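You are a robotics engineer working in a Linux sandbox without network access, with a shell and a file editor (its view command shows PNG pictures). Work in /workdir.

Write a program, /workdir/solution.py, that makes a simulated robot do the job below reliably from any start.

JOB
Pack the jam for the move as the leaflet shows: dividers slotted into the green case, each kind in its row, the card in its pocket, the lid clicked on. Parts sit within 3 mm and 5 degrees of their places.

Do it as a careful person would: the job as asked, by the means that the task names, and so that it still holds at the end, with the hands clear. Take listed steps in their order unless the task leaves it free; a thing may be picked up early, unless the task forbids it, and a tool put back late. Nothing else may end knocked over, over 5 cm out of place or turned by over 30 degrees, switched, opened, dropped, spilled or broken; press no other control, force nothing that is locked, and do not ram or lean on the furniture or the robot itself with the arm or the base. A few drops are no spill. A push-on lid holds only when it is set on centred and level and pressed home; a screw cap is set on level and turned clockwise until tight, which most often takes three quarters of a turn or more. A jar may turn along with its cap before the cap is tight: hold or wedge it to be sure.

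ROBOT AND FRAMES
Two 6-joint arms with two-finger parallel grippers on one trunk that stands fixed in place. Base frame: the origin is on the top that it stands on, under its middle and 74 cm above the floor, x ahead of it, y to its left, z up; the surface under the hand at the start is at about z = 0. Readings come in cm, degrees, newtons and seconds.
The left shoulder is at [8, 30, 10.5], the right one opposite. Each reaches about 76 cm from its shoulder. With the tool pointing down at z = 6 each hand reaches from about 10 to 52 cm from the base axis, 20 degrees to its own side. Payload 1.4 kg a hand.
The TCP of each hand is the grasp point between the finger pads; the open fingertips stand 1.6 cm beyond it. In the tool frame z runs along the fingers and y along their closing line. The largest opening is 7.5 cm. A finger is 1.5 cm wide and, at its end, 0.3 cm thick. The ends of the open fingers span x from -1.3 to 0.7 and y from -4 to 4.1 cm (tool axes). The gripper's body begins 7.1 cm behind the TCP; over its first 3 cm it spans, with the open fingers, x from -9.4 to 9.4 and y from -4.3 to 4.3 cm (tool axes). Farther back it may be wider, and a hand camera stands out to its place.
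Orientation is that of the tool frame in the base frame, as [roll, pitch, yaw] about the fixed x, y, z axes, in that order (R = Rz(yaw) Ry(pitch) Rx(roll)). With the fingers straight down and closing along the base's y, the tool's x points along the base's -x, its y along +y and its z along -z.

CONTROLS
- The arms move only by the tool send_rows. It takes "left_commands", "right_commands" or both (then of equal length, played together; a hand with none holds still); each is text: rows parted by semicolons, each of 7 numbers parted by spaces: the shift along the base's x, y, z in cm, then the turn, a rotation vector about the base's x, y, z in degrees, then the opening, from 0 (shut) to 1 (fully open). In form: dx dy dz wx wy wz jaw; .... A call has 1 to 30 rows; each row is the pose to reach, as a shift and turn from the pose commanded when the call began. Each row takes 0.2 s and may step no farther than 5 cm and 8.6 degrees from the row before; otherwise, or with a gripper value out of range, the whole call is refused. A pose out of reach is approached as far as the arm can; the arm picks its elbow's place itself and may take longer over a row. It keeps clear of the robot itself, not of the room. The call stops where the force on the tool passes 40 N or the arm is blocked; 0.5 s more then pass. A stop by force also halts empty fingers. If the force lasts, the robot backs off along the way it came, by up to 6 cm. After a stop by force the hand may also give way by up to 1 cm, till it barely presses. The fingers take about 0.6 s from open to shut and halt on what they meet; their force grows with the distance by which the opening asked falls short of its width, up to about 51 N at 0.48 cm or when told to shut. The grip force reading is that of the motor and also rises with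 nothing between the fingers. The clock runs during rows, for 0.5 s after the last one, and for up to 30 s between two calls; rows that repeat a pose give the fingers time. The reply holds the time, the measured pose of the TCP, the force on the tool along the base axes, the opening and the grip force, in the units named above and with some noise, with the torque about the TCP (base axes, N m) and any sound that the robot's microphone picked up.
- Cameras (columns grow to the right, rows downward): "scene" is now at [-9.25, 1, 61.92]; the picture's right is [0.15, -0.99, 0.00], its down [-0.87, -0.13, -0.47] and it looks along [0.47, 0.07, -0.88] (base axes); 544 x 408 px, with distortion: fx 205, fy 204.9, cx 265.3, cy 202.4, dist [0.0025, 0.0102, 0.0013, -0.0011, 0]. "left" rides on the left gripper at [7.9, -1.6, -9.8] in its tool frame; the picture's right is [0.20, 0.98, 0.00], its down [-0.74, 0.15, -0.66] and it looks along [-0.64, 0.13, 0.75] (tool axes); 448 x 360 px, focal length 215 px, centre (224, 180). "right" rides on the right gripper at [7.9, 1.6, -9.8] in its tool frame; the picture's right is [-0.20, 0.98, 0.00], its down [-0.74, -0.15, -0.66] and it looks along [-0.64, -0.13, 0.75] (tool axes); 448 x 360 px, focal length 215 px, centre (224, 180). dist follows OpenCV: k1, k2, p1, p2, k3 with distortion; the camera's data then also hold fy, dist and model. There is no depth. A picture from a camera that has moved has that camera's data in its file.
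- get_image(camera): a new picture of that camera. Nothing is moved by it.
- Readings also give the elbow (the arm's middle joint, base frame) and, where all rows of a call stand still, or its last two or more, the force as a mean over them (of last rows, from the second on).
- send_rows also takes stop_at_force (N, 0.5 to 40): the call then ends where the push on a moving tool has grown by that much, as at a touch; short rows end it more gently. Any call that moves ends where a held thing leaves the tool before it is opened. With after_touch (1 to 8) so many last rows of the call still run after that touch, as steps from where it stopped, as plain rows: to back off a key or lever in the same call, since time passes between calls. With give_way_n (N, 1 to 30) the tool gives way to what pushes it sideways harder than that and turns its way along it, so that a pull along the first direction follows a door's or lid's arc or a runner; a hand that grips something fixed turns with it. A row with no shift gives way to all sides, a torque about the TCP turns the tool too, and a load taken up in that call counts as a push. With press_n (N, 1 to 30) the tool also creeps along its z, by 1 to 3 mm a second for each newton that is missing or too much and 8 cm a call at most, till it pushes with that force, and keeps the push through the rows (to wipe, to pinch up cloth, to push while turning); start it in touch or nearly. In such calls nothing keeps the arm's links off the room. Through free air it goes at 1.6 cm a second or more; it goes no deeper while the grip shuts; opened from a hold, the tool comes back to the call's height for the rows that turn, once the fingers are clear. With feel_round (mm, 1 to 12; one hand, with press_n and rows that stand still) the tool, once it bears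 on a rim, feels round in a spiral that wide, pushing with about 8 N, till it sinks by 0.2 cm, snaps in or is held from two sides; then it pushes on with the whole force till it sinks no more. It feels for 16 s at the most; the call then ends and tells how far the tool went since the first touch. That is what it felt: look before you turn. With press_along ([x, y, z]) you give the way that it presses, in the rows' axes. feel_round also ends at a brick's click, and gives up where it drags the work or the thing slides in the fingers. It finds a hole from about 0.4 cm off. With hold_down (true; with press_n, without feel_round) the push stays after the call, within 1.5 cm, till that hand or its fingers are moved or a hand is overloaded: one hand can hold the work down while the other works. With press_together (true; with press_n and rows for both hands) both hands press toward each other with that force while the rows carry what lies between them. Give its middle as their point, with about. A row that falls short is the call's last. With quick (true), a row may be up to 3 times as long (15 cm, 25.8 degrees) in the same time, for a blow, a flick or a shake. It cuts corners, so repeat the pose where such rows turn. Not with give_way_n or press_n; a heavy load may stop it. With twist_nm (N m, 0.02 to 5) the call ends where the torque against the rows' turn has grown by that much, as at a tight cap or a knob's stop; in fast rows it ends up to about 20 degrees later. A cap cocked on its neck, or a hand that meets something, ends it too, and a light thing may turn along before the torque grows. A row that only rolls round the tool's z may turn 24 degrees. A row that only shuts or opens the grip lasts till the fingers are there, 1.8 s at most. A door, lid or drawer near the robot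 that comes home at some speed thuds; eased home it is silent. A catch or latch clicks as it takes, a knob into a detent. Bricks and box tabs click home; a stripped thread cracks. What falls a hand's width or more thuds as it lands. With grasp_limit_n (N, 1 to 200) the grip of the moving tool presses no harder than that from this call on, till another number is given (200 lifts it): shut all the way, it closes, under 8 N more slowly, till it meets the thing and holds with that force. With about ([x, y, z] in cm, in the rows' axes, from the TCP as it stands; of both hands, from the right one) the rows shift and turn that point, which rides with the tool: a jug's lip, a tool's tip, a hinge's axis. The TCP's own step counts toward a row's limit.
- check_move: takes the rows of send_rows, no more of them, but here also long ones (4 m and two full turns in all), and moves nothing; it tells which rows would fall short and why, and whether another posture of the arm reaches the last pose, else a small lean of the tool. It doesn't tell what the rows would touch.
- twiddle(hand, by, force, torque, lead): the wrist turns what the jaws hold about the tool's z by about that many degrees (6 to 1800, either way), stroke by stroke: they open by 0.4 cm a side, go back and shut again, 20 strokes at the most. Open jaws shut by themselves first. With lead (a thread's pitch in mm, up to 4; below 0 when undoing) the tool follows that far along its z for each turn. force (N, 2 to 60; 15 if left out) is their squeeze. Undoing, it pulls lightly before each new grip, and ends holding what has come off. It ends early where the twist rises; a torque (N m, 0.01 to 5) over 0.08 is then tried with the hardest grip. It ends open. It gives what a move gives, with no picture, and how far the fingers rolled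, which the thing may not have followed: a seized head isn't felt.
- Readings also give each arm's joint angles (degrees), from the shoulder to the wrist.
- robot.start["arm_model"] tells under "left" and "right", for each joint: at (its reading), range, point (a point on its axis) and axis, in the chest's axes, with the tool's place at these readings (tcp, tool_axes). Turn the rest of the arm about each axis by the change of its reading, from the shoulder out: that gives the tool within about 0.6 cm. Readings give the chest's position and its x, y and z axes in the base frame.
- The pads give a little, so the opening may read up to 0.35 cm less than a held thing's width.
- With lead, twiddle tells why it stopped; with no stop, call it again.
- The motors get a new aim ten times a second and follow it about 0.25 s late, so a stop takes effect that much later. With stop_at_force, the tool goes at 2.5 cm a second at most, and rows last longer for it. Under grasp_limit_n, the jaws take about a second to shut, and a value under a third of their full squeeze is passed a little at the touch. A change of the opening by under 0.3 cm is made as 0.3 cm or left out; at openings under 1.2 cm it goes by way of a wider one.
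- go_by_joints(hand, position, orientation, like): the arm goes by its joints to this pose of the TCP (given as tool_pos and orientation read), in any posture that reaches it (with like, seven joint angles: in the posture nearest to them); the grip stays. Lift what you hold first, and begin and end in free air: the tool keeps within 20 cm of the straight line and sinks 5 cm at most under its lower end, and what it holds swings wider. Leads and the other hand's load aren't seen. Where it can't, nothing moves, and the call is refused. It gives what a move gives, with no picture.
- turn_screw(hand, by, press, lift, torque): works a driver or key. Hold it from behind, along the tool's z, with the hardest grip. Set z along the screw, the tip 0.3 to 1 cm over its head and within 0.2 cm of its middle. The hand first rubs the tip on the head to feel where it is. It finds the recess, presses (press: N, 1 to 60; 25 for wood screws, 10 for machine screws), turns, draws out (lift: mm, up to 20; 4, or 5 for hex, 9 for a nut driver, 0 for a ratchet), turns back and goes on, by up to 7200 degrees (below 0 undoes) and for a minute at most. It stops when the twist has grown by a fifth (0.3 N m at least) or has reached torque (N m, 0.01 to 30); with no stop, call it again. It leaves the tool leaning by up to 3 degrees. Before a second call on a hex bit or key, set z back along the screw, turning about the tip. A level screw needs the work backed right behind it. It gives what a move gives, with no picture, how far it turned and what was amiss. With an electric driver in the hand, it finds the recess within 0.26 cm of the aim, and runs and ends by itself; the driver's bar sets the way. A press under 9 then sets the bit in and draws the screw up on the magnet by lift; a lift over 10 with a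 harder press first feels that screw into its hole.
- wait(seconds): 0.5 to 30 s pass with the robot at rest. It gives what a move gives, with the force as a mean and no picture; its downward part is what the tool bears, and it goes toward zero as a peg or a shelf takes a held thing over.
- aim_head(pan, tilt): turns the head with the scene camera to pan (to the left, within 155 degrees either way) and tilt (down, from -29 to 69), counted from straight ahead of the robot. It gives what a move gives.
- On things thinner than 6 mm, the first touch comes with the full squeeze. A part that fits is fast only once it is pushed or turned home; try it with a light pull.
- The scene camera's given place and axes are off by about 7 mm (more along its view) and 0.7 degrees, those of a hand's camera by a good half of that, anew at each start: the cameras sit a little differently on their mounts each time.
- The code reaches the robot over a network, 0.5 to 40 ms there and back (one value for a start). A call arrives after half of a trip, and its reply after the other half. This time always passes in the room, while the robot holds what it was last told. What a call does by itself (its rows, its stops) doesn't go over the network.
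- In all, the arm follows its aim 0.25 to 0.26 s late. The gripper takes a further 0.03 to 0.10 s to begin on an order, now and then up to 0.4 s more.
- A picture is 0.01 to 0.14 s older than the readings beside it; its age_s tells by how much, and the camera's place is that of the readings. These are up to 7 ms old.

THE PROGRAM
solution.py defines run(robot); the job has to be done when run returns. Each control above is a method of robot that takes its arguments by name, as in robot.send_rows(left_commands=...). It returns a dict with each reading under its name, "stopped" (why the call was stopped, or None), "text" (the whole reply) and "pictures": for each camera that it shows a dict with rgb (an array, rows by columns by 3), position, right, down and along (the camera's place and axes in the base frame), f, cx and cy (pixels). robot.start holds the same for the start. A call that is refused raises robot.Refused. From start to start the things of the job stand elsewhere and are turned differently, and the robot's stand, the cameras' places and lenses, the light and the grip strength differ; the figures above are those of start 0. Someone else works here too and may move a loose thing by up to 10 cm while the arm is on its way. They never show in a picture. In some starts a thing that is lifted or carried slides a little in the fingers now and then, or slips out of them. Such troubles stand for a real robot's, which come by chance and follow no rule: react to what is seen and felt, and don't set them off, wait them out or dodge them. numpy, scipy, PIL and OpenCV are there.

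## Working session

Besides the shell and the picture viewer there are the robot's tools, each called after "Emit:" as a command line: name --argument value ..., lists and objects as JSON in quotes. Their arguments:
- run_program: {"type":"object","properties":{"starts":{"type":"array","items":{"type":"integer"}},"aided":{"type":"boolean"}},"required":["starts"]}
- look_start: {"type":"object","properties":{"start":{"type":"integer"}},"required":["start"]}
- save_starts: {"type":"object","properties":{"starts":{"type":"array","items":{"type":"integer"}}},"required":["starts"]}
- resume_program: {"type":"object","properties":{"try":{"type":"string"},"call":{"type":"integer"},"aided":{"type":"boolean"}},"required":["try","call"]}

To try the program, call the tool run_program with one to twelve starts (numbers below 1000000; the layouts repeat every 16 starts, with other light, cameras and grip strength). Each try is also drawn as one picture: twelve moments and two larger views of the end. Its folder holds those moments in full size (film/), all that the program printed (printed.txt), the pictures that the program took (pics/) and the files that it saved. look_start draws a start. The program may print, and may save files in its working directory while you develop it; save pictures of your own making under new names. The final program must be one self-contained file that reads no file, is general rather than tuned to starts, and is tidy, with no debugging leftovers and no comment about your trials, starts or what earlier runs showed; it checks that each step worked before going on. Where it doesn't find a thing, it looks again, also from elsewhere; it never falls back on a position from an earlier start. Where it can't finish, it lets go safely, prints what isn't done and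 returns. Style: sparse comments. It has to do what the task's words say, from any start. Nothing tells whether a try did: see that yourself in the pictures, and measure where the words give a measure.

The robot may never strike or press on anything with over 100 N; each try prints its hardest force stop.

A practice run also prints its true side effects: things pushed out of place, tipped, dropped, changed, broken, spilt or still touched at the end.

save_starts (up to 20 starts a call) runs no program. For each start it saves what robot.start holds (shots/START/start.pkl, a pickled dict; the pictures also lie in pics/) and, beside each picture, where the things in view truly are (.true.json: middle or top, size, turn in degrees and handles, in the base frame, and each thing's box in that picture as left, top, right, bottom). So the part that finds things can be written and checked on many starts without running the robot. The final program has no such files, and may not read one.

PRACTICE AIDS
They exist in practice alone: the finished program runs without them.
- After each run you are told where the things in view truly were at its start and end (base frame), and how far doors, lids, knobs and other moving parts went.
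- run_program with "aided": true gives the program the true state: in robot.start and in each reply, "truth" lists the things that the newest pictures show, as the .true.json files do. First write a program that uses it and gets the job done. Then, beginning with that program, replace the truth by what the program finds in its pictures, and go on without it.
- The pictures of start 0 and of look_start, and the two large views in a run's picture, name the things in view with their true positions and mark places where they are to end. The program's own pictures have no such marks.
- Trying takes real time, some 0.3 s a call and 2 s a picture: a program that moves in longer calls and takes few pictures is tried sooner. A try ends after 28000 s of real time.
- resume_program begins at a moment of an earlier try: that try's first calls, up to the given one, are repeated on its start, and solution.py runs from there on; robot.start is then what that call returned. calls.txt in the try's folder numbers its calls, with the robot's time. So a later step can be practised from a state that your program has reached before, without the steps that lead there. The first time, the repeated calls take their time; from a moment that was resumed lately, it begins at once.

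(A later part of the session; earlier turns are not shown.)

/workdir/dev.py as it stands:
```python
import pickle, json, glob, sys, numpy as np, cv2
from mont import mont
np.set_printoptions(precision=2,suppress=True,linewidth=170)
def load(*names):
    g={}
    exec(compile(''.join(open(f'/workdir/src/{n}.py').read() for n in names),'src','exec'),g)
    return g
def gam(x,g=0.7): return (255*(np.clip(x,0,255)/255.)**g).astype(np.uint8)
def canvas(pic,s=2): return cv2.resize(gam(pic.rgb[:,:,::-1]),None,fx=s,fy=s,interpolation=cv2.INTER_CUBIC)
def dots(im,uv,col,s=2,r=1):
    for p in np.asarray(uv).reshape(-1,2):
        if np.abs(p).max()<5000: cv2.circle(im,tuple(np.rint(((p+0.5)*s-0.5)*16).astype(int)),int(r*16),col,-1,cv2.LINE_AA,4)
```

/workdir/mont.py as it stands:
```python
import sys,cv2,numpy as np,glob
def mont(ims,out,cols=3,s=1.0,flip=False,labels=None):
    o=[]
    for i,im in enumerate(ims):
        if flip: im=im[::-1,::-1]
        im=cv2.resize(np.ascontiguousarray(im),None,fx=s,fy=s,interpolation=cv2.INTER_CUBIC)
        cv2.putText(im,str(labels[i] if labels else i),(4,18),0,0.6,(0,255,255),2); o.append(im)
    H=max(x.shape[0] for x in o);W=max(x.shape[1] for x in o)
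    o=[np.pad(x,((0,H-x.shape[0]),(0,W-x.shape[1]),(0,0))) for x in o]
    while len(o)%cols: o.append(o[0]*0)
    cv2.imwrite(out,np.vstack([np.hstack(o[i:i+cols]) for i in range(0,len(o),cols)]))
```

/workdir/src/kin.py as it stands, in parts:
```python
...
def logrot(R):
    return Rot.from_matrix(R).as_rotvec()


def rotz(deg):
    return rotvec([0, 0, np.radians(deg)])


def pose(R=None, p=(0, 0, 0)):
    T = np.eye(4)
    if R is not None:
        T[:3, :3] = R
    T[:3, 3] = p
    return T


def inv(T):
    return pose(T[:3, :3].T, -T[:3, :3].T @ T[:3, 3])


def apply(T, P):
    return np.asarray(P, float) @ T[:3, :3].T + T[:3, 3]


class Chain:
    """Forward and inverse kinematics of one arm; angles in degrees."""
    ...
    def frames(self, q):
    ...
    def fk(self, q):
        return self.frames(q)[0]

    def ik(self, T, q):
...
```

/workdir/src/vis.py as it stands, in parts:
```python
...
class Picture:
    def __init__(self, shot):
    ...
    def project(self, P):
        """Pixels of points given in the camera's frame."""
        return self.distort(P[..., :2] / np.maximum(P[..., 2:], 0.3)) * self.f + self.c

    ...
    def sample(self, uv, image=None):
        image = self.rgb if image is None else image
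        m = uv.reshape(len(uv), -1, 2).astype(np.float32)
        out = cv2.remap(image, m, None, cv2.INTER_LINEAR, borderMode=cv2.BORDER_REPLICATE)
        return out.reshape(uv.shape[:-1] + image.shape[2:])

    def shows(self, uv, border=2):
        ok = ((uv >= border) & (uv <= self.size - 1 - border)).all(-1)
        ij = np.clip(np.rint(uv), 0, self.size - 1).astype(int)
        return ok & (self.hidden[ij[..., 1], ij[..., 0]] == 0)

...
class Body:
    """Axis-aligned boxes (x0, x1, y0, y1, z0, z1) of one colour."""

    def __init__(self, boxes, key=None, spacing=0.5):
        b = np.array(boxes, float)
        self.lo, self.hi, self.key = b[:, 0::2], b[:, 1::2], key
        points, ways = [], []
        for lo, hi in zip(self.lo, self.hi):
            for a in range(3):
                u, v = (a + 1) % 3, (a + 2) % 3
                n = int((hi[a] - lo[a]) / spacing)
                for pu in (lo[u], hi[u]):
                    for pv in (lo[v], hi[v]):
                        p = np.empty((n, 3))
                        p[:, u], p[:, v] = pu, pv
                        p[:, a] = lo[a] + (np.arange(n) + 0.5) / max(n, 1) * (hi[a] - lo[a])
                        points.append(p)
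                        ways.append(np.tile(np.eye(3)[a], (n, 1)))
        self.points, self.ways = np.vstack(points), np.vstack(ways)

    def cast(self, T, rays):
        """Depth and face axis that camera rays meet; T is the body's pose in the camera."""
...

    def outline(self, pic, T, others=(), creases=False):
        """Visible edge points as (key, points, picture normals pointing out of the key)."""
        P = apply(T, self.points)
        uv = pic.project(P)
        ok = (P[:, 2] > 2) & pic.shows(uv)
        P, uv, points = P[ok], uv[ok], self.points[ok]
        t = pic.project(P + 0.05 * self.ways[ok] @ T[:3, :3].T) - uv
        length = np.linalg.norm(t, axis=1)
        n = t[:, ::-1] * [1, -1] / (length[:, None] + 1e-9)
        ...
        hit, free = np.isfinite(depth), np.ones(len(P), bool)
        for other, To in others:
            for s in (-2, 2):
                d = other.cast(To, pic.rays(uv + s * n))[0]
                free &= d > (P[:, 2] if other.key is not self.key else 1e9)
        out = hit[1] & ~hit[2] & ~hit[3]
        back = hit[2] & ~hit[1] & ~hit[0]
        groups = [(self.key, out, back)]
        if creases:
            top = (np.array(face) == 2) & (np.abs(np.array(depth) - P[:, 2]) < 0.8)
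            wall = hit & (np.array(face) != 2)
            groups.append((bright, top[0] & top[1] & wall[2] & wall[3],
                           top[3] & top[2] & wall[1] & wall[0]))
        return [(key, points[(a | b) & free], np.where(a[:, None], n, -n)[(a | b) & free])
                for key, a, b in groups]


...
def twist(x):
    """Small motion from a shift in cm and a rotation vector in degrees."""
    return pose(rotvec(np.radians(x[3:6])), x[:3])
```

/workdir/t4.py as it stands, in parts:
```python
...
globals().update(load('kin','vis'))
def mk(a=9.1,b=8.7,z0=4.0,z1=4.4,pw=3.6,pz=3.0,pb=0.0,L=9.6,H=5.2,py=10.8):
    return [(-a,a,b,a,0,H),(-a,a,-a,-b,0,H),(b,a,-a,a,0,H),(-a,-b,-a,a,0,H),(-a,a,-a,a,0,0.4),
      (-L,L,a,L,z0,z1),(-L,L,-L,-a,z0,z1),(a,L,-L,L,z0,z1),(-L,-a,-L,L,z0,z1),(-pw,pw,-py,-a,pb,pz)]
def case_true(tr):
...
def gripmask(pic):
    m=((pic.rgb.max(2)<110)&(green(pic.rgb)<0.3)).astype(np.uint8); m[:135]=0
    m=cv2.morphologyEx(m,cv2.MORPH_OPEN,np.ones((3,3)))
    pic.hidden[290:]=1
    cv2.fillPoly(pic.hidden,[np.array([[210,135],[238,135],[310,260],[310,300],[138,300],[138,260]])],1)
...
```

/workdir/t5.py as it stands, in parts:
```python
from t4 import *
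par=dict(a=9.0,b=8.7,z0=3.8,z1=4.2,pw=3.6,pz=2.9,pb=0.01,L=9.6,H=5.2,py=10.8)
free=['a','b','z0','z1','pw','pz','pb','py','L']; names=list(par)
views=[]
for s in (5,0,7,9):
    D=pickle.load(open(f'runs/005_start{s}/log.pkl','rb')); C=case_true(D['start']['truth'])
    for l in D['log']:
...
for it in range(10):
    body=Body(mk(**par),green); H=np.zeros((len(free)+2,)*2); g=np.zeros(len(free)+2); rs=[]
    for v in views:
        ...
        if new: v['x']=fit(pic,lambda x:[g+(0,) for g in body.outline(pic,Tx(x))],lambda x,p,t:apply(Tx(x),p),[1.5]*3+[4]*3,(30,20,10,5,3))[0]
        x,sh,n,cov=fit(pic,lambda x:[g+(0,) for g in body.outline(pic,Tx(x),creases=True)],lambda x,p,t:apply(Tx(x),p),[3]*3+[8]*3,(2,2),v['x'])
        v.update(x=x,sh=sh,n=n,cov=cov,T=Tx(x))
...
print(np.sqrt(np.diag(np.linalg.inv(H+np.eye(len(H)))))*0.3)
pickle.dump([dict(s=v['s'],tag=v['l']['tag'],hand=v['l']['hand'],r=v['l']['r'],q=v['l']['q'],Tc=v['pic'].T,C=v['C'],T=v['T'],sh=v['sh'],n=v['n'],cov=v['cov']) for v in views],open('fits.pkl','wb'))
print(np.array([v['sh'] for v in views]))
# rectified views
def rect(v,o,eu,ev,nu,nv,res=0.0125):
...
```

View /workdir/v/a.png

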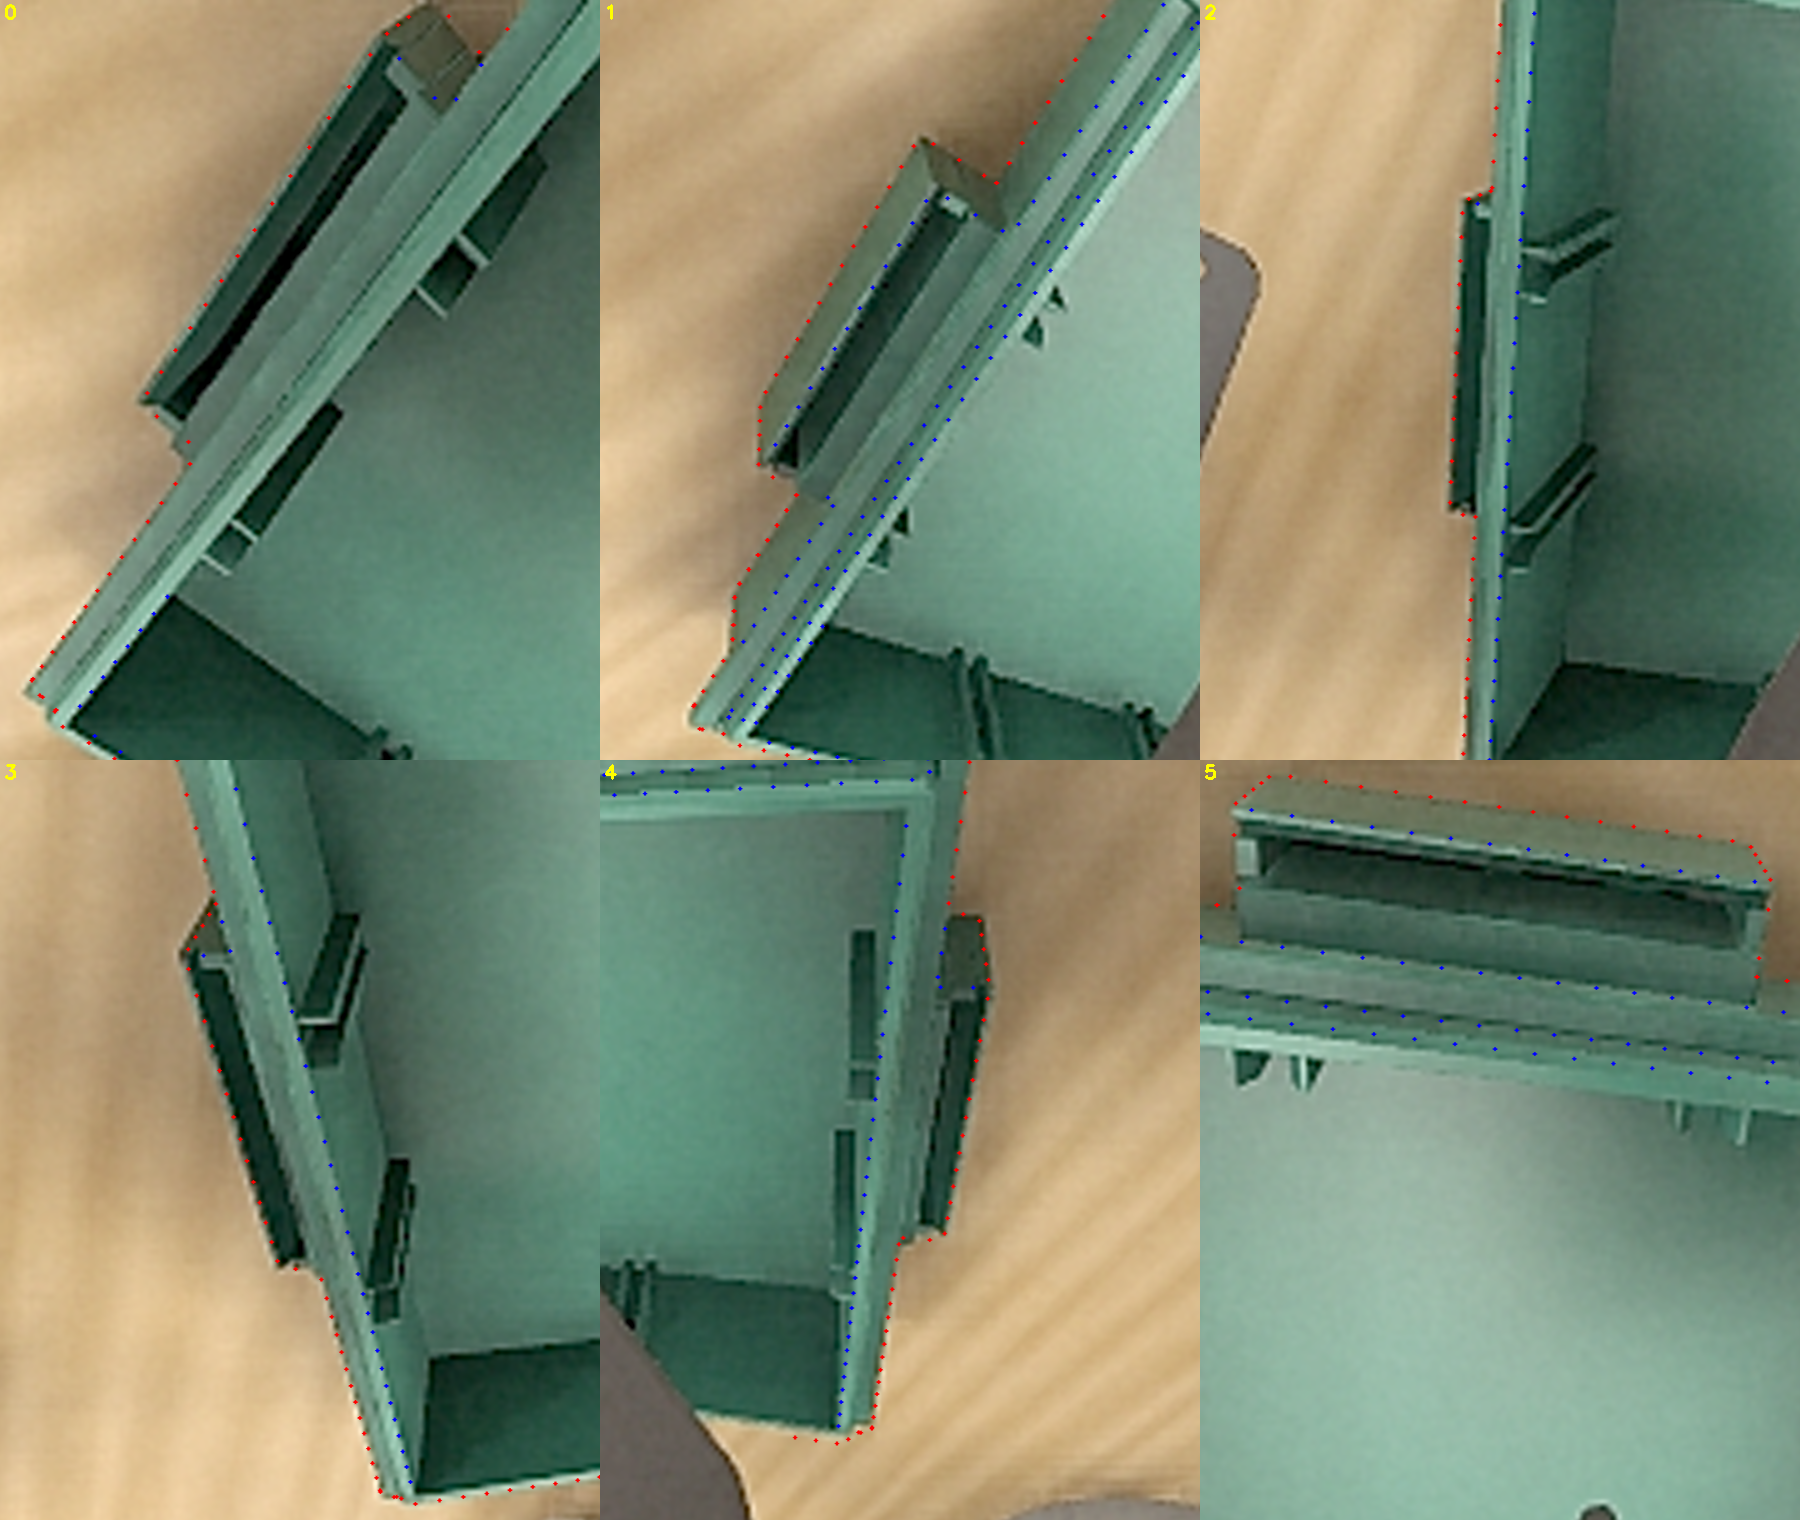

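```bash
cd /workdir; cat > t6.py <<'E'
from t4 import *
F=pickle.load(open('fits.pkl','rb')); pics=[]
for s in (5,0,7,9):
    D=pickle.load(open(f'runs/005_start{s}/log.pkl','rb'))
    for l in D['log']:
        if l['tag'] in('case','play'):
            pic=Picture(l['pic']); gripmask(pic); pics.append(pic)
def section(side,xs,d0=8.0,d1=11.3,z0=-0.4,z1=5.8,res=0.02,sc=3):
    d,z=np.meshgrid(np.arange(d0,d1,res),np.arange(z1,z0,-res)); acc=0;cnt=1e-3
    R=rotz(side)
    for f,pic in zip(F,pics):
        if f['tag']!='case' or f['sh']<0.65: continue
        L=np.log(pic.rgb+10); T=f['T']@pose(R)
        o=inv(T)[:3,3]; ang=np.arctan2(-d-o[1],o[2]-z); 
        aa=np.arange(ang.min()-.01,ang.max()+.01,0.0012); rho=np.hypot(-9.3-o[1],o[2]-4.5)
        P=np.stack(np.broadcast_arrays(xs[:,None],o[1]+rho*np.sin(aa),o[2]-rho*np.cos(aa)),-1)
        uv=pic.project(apply(T,P)); ok=pic.shows(uv)
        prof=(pic.sample(uv,L)*ok[...,None]).sum(0)/(ok.sum(0)[:,None]+1e-6); v=(ok.sum(0)>4)
        g=np.r_[0,0,np.linalg.norm(prof[4:]-prof[:-4],axis=1)*(v[4:]&v[:-4]),0,0]
        from scipy.ndimage import maximum_filter1d,gaussian_filter1d
        g=gaussian_filter1d(g,1.0); pk=(g==maximum_filter1d(g,5))*np.minimum(g/0.2,1)*(g>0.05); g=gaussian_filter1d(pk*1.,1.2)*3
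        acc=acc+np.interp(ang,aa,g*v); cnt=cnt+np.interp(ang,aa,v*1.)
    m=acc/(cnt+3); im=cv2.applyColorMap(np.uint8(np.clip(m/0.6,0,1)*255),cv2.COLORMAP_INFERNO); im=cv2.resize(im,None,fx=sc,fy=sc)
    for x in np.arange(8,d1,0.5): u=int((x-d0)/res*sc); cv2.line(im,(u,0),(u,10),(255,255,255)); cv2.putText(im,'%.1f'%x,(u,24),0,0.4,(255,255,255))
    for x in np.arange(0,z1,0.5): u=int((z1-x)/res*sc); cv2.line(im,(0,u),(10,u),(255,255,255)); cv2.putText(im,'%.1f'%x,(12,u+4),0,0.4,(255,255,255))
    pk=(m==cv2.dilate(m,np.ones((9,9))))&(m>0.25)
    print(side,[(round(float(a),2),round(float(b),2),round(float(c),2)) for a,b,c in zip(d[pk],z[pk],m[pk])])
    return im
xs=np.r_[np.arange(4.2,8,.2),-np.arange(4.2,8,.2)]
mont([section(0,np.arange(-2.2,2.2,.15)),section(90,xs,d1=10.3),section(180,xs,d1=10.3),section(270,xs,d1=10.3)],'v/a.png',4,0.9)
E
python3 t6.py
```

```text
0 [(9.44, 5.78, 0.29), (9.1, 5.58, 0.32), (9.36, 5.58, 0.31), (9.54, 5.44, 0.25), (9.24, 5.3, 0.31), (9.42, 5.3, 0.25), (8.98, 5.2, 0.54), (8.72, 5.18, 0.72), (9.12, 4.98, 0.39), (8.86, 4.76, 0.3), (9.48, 4.7, 0.32), (9.16, 4.56, 0.4), (9.2, 4.44, 0.41), (10.02, 4.4, 0.25), (9.62, 4.36, 0.43), (9.08, 4.2, 0.32), (10.2, 4.0, 0.26), (9.64, 3.98, 0.39), (9.18, 3.96, 0.28), (9.84, 3.94, 0.32), (9.08, 3.84, 0.27), (9.96, 3.7, 0.33), (9.58, 3.64, 0.33), (9.3, 3.62, 0.28), (10.48, 3.62, 0.27), (9.72, 3.6, 0.28), (9.72, 3.44, 0.27), (9.4, 3.34, 0.25), (9.58, 3.28, 0.28), (10.06, 3.16, 0.52), (8.16, 2.92, 0.26), (8.66, 2.9, 0.25), (10.68, 2.9, 0.61), (10.24, 2.84, 0.31), (9.62, 2.78, 0.28), (8.68, 2.76, 0.25), (10.26, 2.48, 0.3), (10.46, 2.3, 0.32), (8.2, 2.18, 0.29), (10.36, 2.1, 0.28), (10.18, 2.04, 0.3), (10.84, 1.98, 0.25), (8.22, 1.96, 0.31), (8.22, 1.52, 0.29), (10.42, 1.48, 0.35), (10.16, 1.38, 0.31), (8.22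, 1.3, 0.28), (8.42, 1.3, 0.26), (8.58, 1.18, 0.25), (8.2, 1.04, 0.29), (10.28, 1.0, 0.26), (9.32, 0.72, 0.25), (8.68, 0.52, 0.42), (10.48, 0.52, 0.27), (8.26, 0.5, 0.36), (10.7, -0.06, 0.32)]
90 [(8.7, 5.2, 0.6), (8.98, 5.2, 0.45), (9.14, 5.02, 0.34), (9.32, 4.84, 0.31), (9.18, 4.68, 0.31), (9.22, 4.56, 0.31), (9.2, 4.42, 0.31), (9.6, 4.34, 0.46), (8.46, 1.16, 0.31), (8.66, 0.6, 0.4), (9.0, 0.08, 0.28)]
180 [(8.68, 5.24, 0.57), (8.98, 5.14, 0.4), (9.3, 4.86, 0.43), (9.56, 4.42, 0.41), (8.3, 1.0, 0.31), (8.64, 0.62, 0.4), (8.92, 0.4, 0.29), (8.14, 0.28, 0.26)]
270 [(8.9, 5.8, 0.26), (8.94, 5.66, 0.27), (8.7, 5.22, 0.67), (8.98, 5.16, 0.64), (9.14, 5.0, 0.42), (9.18, 4.62, 0.4), (9.16, 4.34, 0.29), (9.6, 4.34, 0.59), (8.2, 1.12, 0.26), (8.66, 0.6, 0.37), (8.94, 0.08, 0.27), (8.9, -0.28, 0.25), (9.26, -0.32, 0.28)]
```

View /workdir/v/a.png

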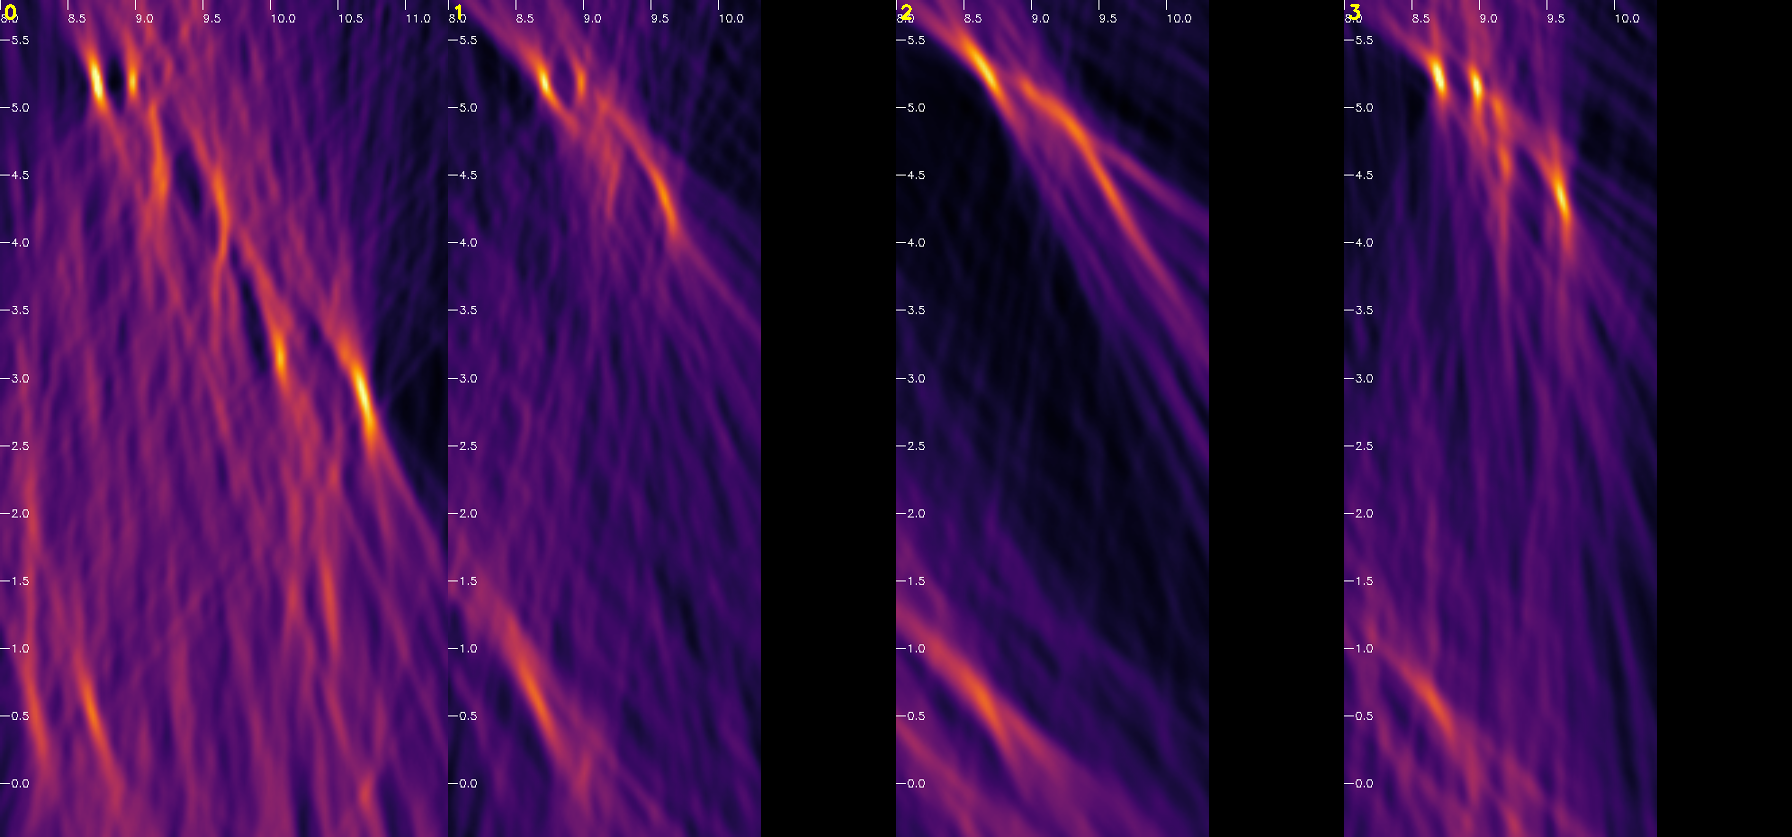

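```bash
cd /workdir; python3 - <<'E'
import re
s=open('src/vis.py').read()
s=s.replace("def __init__(self, boxes, key=None, spacing=0.5):","def __init__(self, boxes, key=None, spacing=0.5, crease=None):")
s=s.replace("""        self.points, self.ways = np.vstack(points), np.vstack(ways)
""","""        self.points, self.ways = np.vstack(points), np.vstack(ways)
        self.crease = crease
""")
s=s.replace("def outline(self, pic, T, others=(), creases=False):","def outline(self, pic, T, others=()):")
s=s.replace("""        if creases:
""","""        if self.crease:
""")
s=s.replace("wall = hit & (np.array(face) != 2)","wall = hit & (np.array(face) != 2) & self.crease(points)")
open('src/vis.py','w').write(s)
s=open('t4.py').read()
s=s.replace("py=10.8):","py=10.8,c=9.2,cz=4.9):").replace("(-pw,pw,-py,-a,pb,pz)]","(-pw,pw,-py,-a,pb,pz),\n (-c,c,a,c,z1,cz),(-c,c,-c,-a,z1,cz),(a,c,-c,c,z1,cz),(-c,-a,-c,c,z1,cz)]")
s=s.replace(",creases=True","")
open('t4.py','w').write(s)
s=open('t5.py').read()
s=s.replace(",creases=True","").replace("py=10.8)","py=10.75,c=9.19,cz=4.9)").replace("'py','L']","'py','c','cz','L']").replace("z0=3.8,z1=4.2","z0=3.95,z1=4.35")
s=s.replace("Body(mk(**par),green)","Body(mk(**par),green,crease=lambda p:np.abs(p[:,:2]).max(1)<8.8)")
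s=s[:s.index('# rectified')]
open('t5.py','w').write(s)
E
python3 t5.py | cut -c1-200 | sed -n '8,14p'
cat > t7.py <<'E'
from dev import *
globals().update(load('kin','vis'))
from scipy.optimize import least_squares
F=pickle.load(open('fits.pkl','rb'))
MASS=[0,0,1.2,0.8,0.4,0.7]
def gtorque(ch,q):
    T,P,A=ch.frames(q)
    com=[P[0],(P[1]+P[2])/2,(P[2]+P[3])/2,P[4],P[5],(P[5]*0.7+0.3*T[:3,3])]; m=[0,1.4,1.0,0.45,0.4,0.6]
    return np.array([sum(np.cross(com[k]-P[i],[0,0,-9.81*m[k]])@A[i] for k in range(i,6))/100 for i in range(6)])
if __name__=='__main__':
  for s in (5,0,7,9):
    V=[f for f in F if f['s']==s]; h=V[0]['hand']
    st=pickle.load(open(f'runs/005_start{s}/log.pkl','rb'))['start']
    ch=Chain(st['arm_model'][h],np.array([0,0,10.5]))
    for f in V:
        f['M']=pose(Rot.from_euler('xyz',f['r'][h+'_orientation'],degrees=True).as_matrix(),f['r'][h+'_tool_pos'])
        f['qr']=np.array(f['r'][h+'_joint angles'])[Chain.USED]; f['tau']=gtorque(ch,f['qr'])
    X=inv(V[0]['M'])@V[0]['Tc']; X=pose(Rot.mean(Rot.from_matrix([(inv(f['M'])@f['Tc'])[:3,:3] for f in V])).as_matrix(),np.mean([(inv(f['M'])@f['Tc'])[:3,3] for f in V],0))
    for f in V: f['qr']=ch.ik(f['Tc']@inv(X),f['qr'])
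    print(s,h,X[:3,3],X[:3,:3].T.round(4).tolist())
    def res(x,flex,pr=False):
        out=[]
        for f in V:
            dq=x[:6]+flex*x[12:18]*f['tau']
            Tw=ch.fk(f['qr']+dq); To=f['C']@inv(f['T'])@inv(X@twist(x[6:12]))
            if pr: f['dq']=ch.ik(To,f['qr'])-f['qr']
            out.append(np.r_[(To[:3,3]-Tw[:3,3])/0.15,np.degrees(logrot(To[:3,:3]@Tw[:3,:3].T))/0.5])
        if pr: return np.array(out)*([.15]*3+[.5]*3)
        return np.r_[np.ravel(out[:26]),x[:6]/5,x[6:9]/0.4,x[9:12]/0.4,x[12:]/5]
    for flex in (0,1):
        x=least_squares(res,np.zeros(18),args=(flex,),loss='soft_l1').x; r=res(x,flex,True)
        print(' off',x[:6],'cam',x[6:12],'flex',x[12:],'\n   rms',r[:26].std(0))
    if s in (5,):
        for f in V: print(f['tag'],f['qr'].round(1),'dq',f['dq'].round(1),'tau',f['tau'][1:].round(2))
E
python3 t7.py
```

```text
{'a': 8.932, 'b': 8.702, 'z0': 4.058, 'z1': 4.303, 'pw': 3.59, 'pz': 2.907, 'pb': 0.011, 'L': 9.6, 'H': 5.2, 'py': 10.69, 'c': 9.357, 'cz': 4.615} bias [-0. -0.] rms 0.2825154124266432
{'a': 8.933, 'b': 8.702, 'z0': 4.058, 'z1': 4.303, 'pw': 3.59, 'pz': 2.908, 'pb': 0.011, 'L': 9.6, 'H': 5.2, 'py': 10.69, 'c': 9.38, 'cz': 4.594} bias [-0. -0.] rms 0.2833662003803656
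{'a': 8.932, 'b': 8.702, 'z0': 4.059, 'z1': 4.302, 'pw': 3.59, 'pz': 2.91, 'pb': 0.011, 'L': 9.6, 'H': 5.2, 'py': 10.69, 'c': 9.329, 'cz': 4.636} bias [-0. -0.] rms 0.28386449491929094
[0.   0.   0.01 0.   0.   0.01 0.01 0.   0.02 0.02 0.   0.   0.  ]
[0.91 0.95 0.97 0.95 0.77 0.81 0.82 0.85 0.88 0.82 0.86 0.73 0.94 0.83 0.82 0.83 0.8  0.98 0.94 0.9  0.8  0.78 0.96 0.91 0.98 0.96 0.88 0.89 0.88 0.87 0.85 0.86 0.88
 0.9  0.9  0.91 0.9  0.9  0.9  0.89 0.88 0.89 0.89 0.85 0.99 0.92 0.93 0.86 0.85 0.88 0.9  0.9  0.98 0.83 0.93 0.98 1.   0.88 0.89 0.93 0.96 0.9  0.97 1.   0.9  1.
 0.91 0.99 0.94 0.9  0.9  0.89 0.92 0.92 0.89 0.9  0.9  0.94 0.93 0.95 0.95 0.96 0.93 0.91 0.93 0.96 0.87 0.94 0.97 0.81 0.95 0.9  0.98 0.99 0.92 0.93 1.   0.9  0.95
5 right [ 7.85  1.6  -9.74] [[-0.203, 0.9792, -0.0004], [-0.7371, -0.1531, -0.6582], [-0.6446, -0.1334, 0.7528]]
 off [ 3.92 -5.2   5.57 -7.33  0.17  0.19] cam [ 0.08  0.73 -0.17 -0.03  0.18  0.12] flex [0. 0. 0. 0. 0. 0.] 
   rms [0.26 0.31 0.38 0.63 0.7  0.17]
 off [ 3.85 -6.55 12.03 -7.18 -0.02  0.1 ] cam [ 0.    0.61 -0.15  0.14  0.21  0.19] flex [ 0.    0.38 -1.38  1.28  2.75  3.02] 
   rms [0.23 0.33 0.16 0.88 0.51 0.18]
case [ 38.7  -0.  106.   81.6  97.8  55.6] dq [ 4.3 -4.6  5.4 -6.8  0.3  0.8] tau [ 4.72  4.74 -0.09 -0.01  0.01]
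case [ 39.4 -27.5 121.7  72.9  83.9  62.3] dq [ 9.9 -4.7  3.8 -6.3  4.7  5.4] tau [ 1.49  5.26  0.5   0.13 -0.02]
case [ 22.5   0.2 107.7  77.8  67.5  74.4] dq [ 3.4 -5.7  6.5 -8.3  0.1 -0.3] tau [ 4.83  4.81 -0.    0.29 -0.  ]
case [ 24.  -12.6 112.7  76.   74.8 -35.5] dq [ 3.6 -6.1  5.5 -7.3  0.4  0.2] tau [ 3.27  5.04  0.22  0.11 -0.01]
case [ 44.4  -1.2 106.8  80.7 106.7 -47.2] dq [ 4.1 -4.1  5.1 -6.6 -0.4  0.6] tau [ 4.61  4.77 -0.05 -0.22  0.01]
case [ 36.3 -14.8 115.2  67.9  91.4  91.3] dq [ 5.  -4.   3.2 -5.3  1.1  0.8] tau [ 3.24  5.32  0.5   0.06 -0.02]
case [ 21.2  -2.2 109.4  76.7  76.5  49.6] dq [ 3.1 -5.6  6.2 -7.8  0.2 -0.6] tau [ 4.5   4.83  0.01  0.19 -0.01]
case [ 41.    2.6 102.7  75.7  78.9  18.3] dq [ 4.1 -4.8  5.8 -8.3  0.3  0.3] tau [ 5.28  4.89  0.07  0.14 -0.01]
case [ 23.  -27.8 125.6  71.6  92.7 -82.3] dq [ 2.5 -6.7  4.6 -5.3 -0.9 -0.9] tau [ 1.48  5.26  0.46 -0.1   0.01]
case [ 27.3  -7.5 116.   80.9  78.8  87.8] dq [ 4.3 -6.2  6.2 -7.8  0.1  0.7] tau [ 3.65  4.71 -0.1   0.19  0.01]
case [ 14.7  -4.3 113.   78.2  65.5  57.8] dq [ 3.  -6.   6.2 -7.8  0.1 -0.7] tau [ 4.14  4.75 -0.06  0.3  -0.01]
case [ 58.  -44.  131.8  69.6  98.6  20.5] dq [10.8 -3.6  2.1 -4.   3.9  6.1] tau [-0.3   5.36  0.72 -0.05 -0.  ]
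case [ 27.6 -19.1 125.4  67.3  67.9 104.1] dq [ 5.4 -5.9  4.7 -7.1  1.2  1.7] tau [ 2.51  5.19  0.36  0.29 -0.  ]
case [ 19.2  -7.1 106.1  82.5  80.6  65.9] dq [ 3.1 -5.2  5.4 -6.7  0.2 -0.8] tau [ 3.88  4.91  0.1   0.16 -0.  ]
case [  9.1  -4.9 114.9  80.1  82.6  65.6] dq [ 1.8 -5.9  6.1 -7.  -0.1 -2. ] tau [ 3.95  4.65 -0.15  0.14  0.01]
case [ 44.4   7.  103.3  82.5  94.5  28. ] dq [ 3.7 -4.   5.6 -7.8 -0.8  0.2] tau [ 5.53  4.54 -0.26 -0.01  0.01]
case [ 33.9  -8.9 116.3  67.1  80.3  21.4] dq [ 4.8 -4.3  4.7 -7.2  1.3  0.9] tau [ 3.81  5.07  0.26  0.13 -0.01]
case [ 19.6 -16.1 127.7  60.   67.4  93.3] dq [ 3.8 -5.8  4.9 -6.7  0.7  0. ] tau [ 2.92  5.18  0.4   0.29 -0.01]
case [ 28.5 -25.6 127.6  57.7  86.8   2.8] dq [ 4.  -4.9  3.7 -5.6  1.2  0. ] tau [ 1.97  5.47  0.65  0.03 -0.01]
case [ 36.2  -4.5 106.6  80.5  90.7 -11.7] dq [ 4.2 -5.4  5.8 -7.5  0.2  0.5] tau [ 4.22  4.85  0.02 -0.02  0.  ]
case [ 47.4  -5.4 112.5  70.8 103.5 -26.8] dq [ 5.2 -3.8  4.4 -6.2  1.   1.5] tau [ 4.22  4.99  0.17 -0.17  0.02]
case [ 27.1   0.5 106.   69.   81.6  51.7] dq [ 4.1 -5.9  6.6 -8.2  1.6 -0.1] tau [ 5.14  5.07  0.25  0.14 -0.01]
case [ 22.5 -10.1 114.9  66.4  74.2  86.7] dq [ 3.7 -5.3  5.1 -7.   0.7 -0.4] tau [ 3.8   5.23  0.41  0.23 -0.01]
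case [ 40.2  -7.7 113.3  75.4  90.4   7.2] dq [ 4.6 -4.2  4.7 -6.9  0.4  1.1] tau [3.8  4.89 0.07 0.01 0.  ]
case [  39.8  -24.2  121.9   76.    89.7 -102.3] dq [ 5.6 -5.1  4.  -5.8  0.2  2. ] tau [ 1.86  5.16  0.36 -0.07  0.01]
case [ 38.2 -18.7 115.3  60.2  81.7   3.1] dq [ 4.8 -3.7  3.4 -6.4  1.9  0.4] tau [ 2.9   5.52  0.73  0.08 -0.01]
play [ 38.  -10.2 115.9  73.5  89.8  37.3] dq [ 6.  -5.2  5.4 -7.2  1.7  2.2] tau [ 3.51  4.96  0.14  0.05 -0.  ]
play [ 38.8  -9.5 115.7  73.1  90.8  38.7] dq [ 5.8 -5.   5.3 -7.1  1.7  2.2] tau [3.61 4.96 0.13 0.04 0.  ]
play [ 39.5  -8.5 114.7  72.4  91.7  39.3] dq [ 5.6 -4.9  5.4 -7.1  1.7  2. ] tau [3.77 4.98 0.15 0.03 0.  ]
play [ 40.5  -8.1 114.1  71.1  92.8  40.4] dq [ 5.3 -4.7  5.1 -7.   1.5  1.7] tau [3.88 5.02 0.19 0.02 0.  ]
play [ 40.3  -8.  114.   71.3  92.5  40.2] dq [ 5.6 -4.8  5.2 -7.   1.7  1.8] tau [3.88 5.01 0.19 0.03 0.  ]
play [ 39.9  -8.3 114.3  71.8  92.1  39.9] dq [ 5.6 -4.8  5.3 -7.1  1.7  1.8] tau [3.83 5.   0.17 0.03 0.  ]
play [ 39.4  -8.9 114.8  72.1  91.7  39.6] dq [ 6.  -5.   5.4 -7.2  1.9  2.1] tau [3.74 4.99 0.17 0.03 0.  ]
play [ 39.1  -8.9 114.9  72.9  91.5  39.3] dq [ 5.9 -5.   5.3 -7.2  1.8  2.1] tau [3.72 4.97 0.15 0.03 0.  ]
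play [ 38.1  -9.7 115.7  73.9  90.4  38.4] dq [ 5.9 -5.1  5.4 -7.2  1.7  2.1] tau [3.57 4.94 0.11 0.04 0.  ]
play [ 37.1 -10.6 116.4  74.9  89.6  37.4] dq [ 6.1 -5.2  5.3 -7.1  1.7  2.4] tau [3.41 4.92 0.09 0.05 0.  ]
play [ 35.8 -11.3 117.   76.   88.5  36.2] dq [ 6.  -5.3  5.3 -7.1  1.5  2.3] tau [ 3.29  4.89  0.06  0.06 -0.  ]
play [ 36.1 -11.  117.   75.8  88.6  36.4] dq [ 5.8 -5.3  5.3 -7.1  1.4  2.3] tau [ 3.33  4.88  0.06  0.06 -0.  ]
play [ 36.5 -10.9 117.   75.1  88.8  36.7] dq [ 5.7 -5.2  5.3 -7.   1.5  2.2] tau [ 3.35  4.9   0.07  0.06 -0.  ]
play [ 37.  -10.4 116.5  74.8  89.3  37.1] dq [ 5.7 -5.2  5.4 -7.1  1.6  2.2] tau [ 3.44  4.91  0.09  0.06 -0.  ]
play [ 37.7  -9.8 116.1  74.3  89.7  37.8] dq [ 5.6 -5.2  5.5 -7.2  1.6  2.1] tau [3.53 4.92 0.1  0.05 0.  ]
play [ 38.7  -9.5 115.7  72.8  90.8  38.7] dq [ 5.6 -5.   5.3 -7.1  1.7  2.1] tau [3.61 4.96 0.14 0.04 0.  ]
0 left [ 7.8  -1.64 -9.69] [[0.2039, 0.979, 0.0004], [-0.7387, 0.1541, -0.6562], [-0.6425, 0.1335, 0.7546]]
 off [ 0.76 -1.7   2.39 -2.11  1.34  2.44] cam [-0.39  0.1  -0.85 -0.57 -0.23 -0.11] flex [0. 0. 0. 0. 0. 0.] 
   rms [0.08 0.13 0.21 0.81 0.46 0.24]
 off [ 0.81 -2.46  4.47 -1.86  1.41  2.49] cam [-0.4  -0.03 -0.68 -0.5  -0.31 -0.15] flex [-0.    0.15 -0.5   1.27  0.38  0.84] 
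   rms [0.07 0.12 0.19 0.78 0.45 0.23]
7 right [ 7.84  1.62 -9.75] [[-0.2035, 0.9791, -0.0002], [-0.7382, -0.1536, -0.6568], [-0.6431, -0.1335, 0.754]]
 off [ 0.03 -0.58  1.   -0.83 -0.05 -0.23] cam [ 0.05  0.09  0.12 -0.25 -0.05 -0.05] flex [0. 0. 0. 0. 0. 0.] 
   rms [0.11 0.08 0.06 0.32 0.29 0.24]
 off [-0.   -0.98  1.05 -0.78 -0.05 -0.26] cam [ 0.05  0.05  0.18 -0.31 -0.06 -0.07] flex [-0.    0.07 -0.03  0.63 -0.59  3.41] 
   rms [0.08 0.08 0.06 0.3  0.27 0.22]
9 left [ 7.87 -1.57 -9.69] [[0.2035, 0.9791, -0.0005], [-0.7385, 0.1531, -0.6566], [-0.6428, 0.134, 0.7542]]
 off [-0.07  0.66 -0.69  1.09  0.46  0.56] cam [-0.23 -0.58 -0.73  0.08  0.13  0.19] flex [0. 0. 0. 0. 0. 0.] 
   rms [0.11 0.11 0.11 0.44 0.31 0.18]
 off [-0.1   1.1  -2.03  0.95  0.38  0.52] cam [-0.24 -0.54 -0.75 -0.02  0.14  0.21] flex [-0.   -0.07  0.28  0.13 -1.02  1.18] 
   rms [0.09 0.11 0.08 0.43 0.32 0.18]
```

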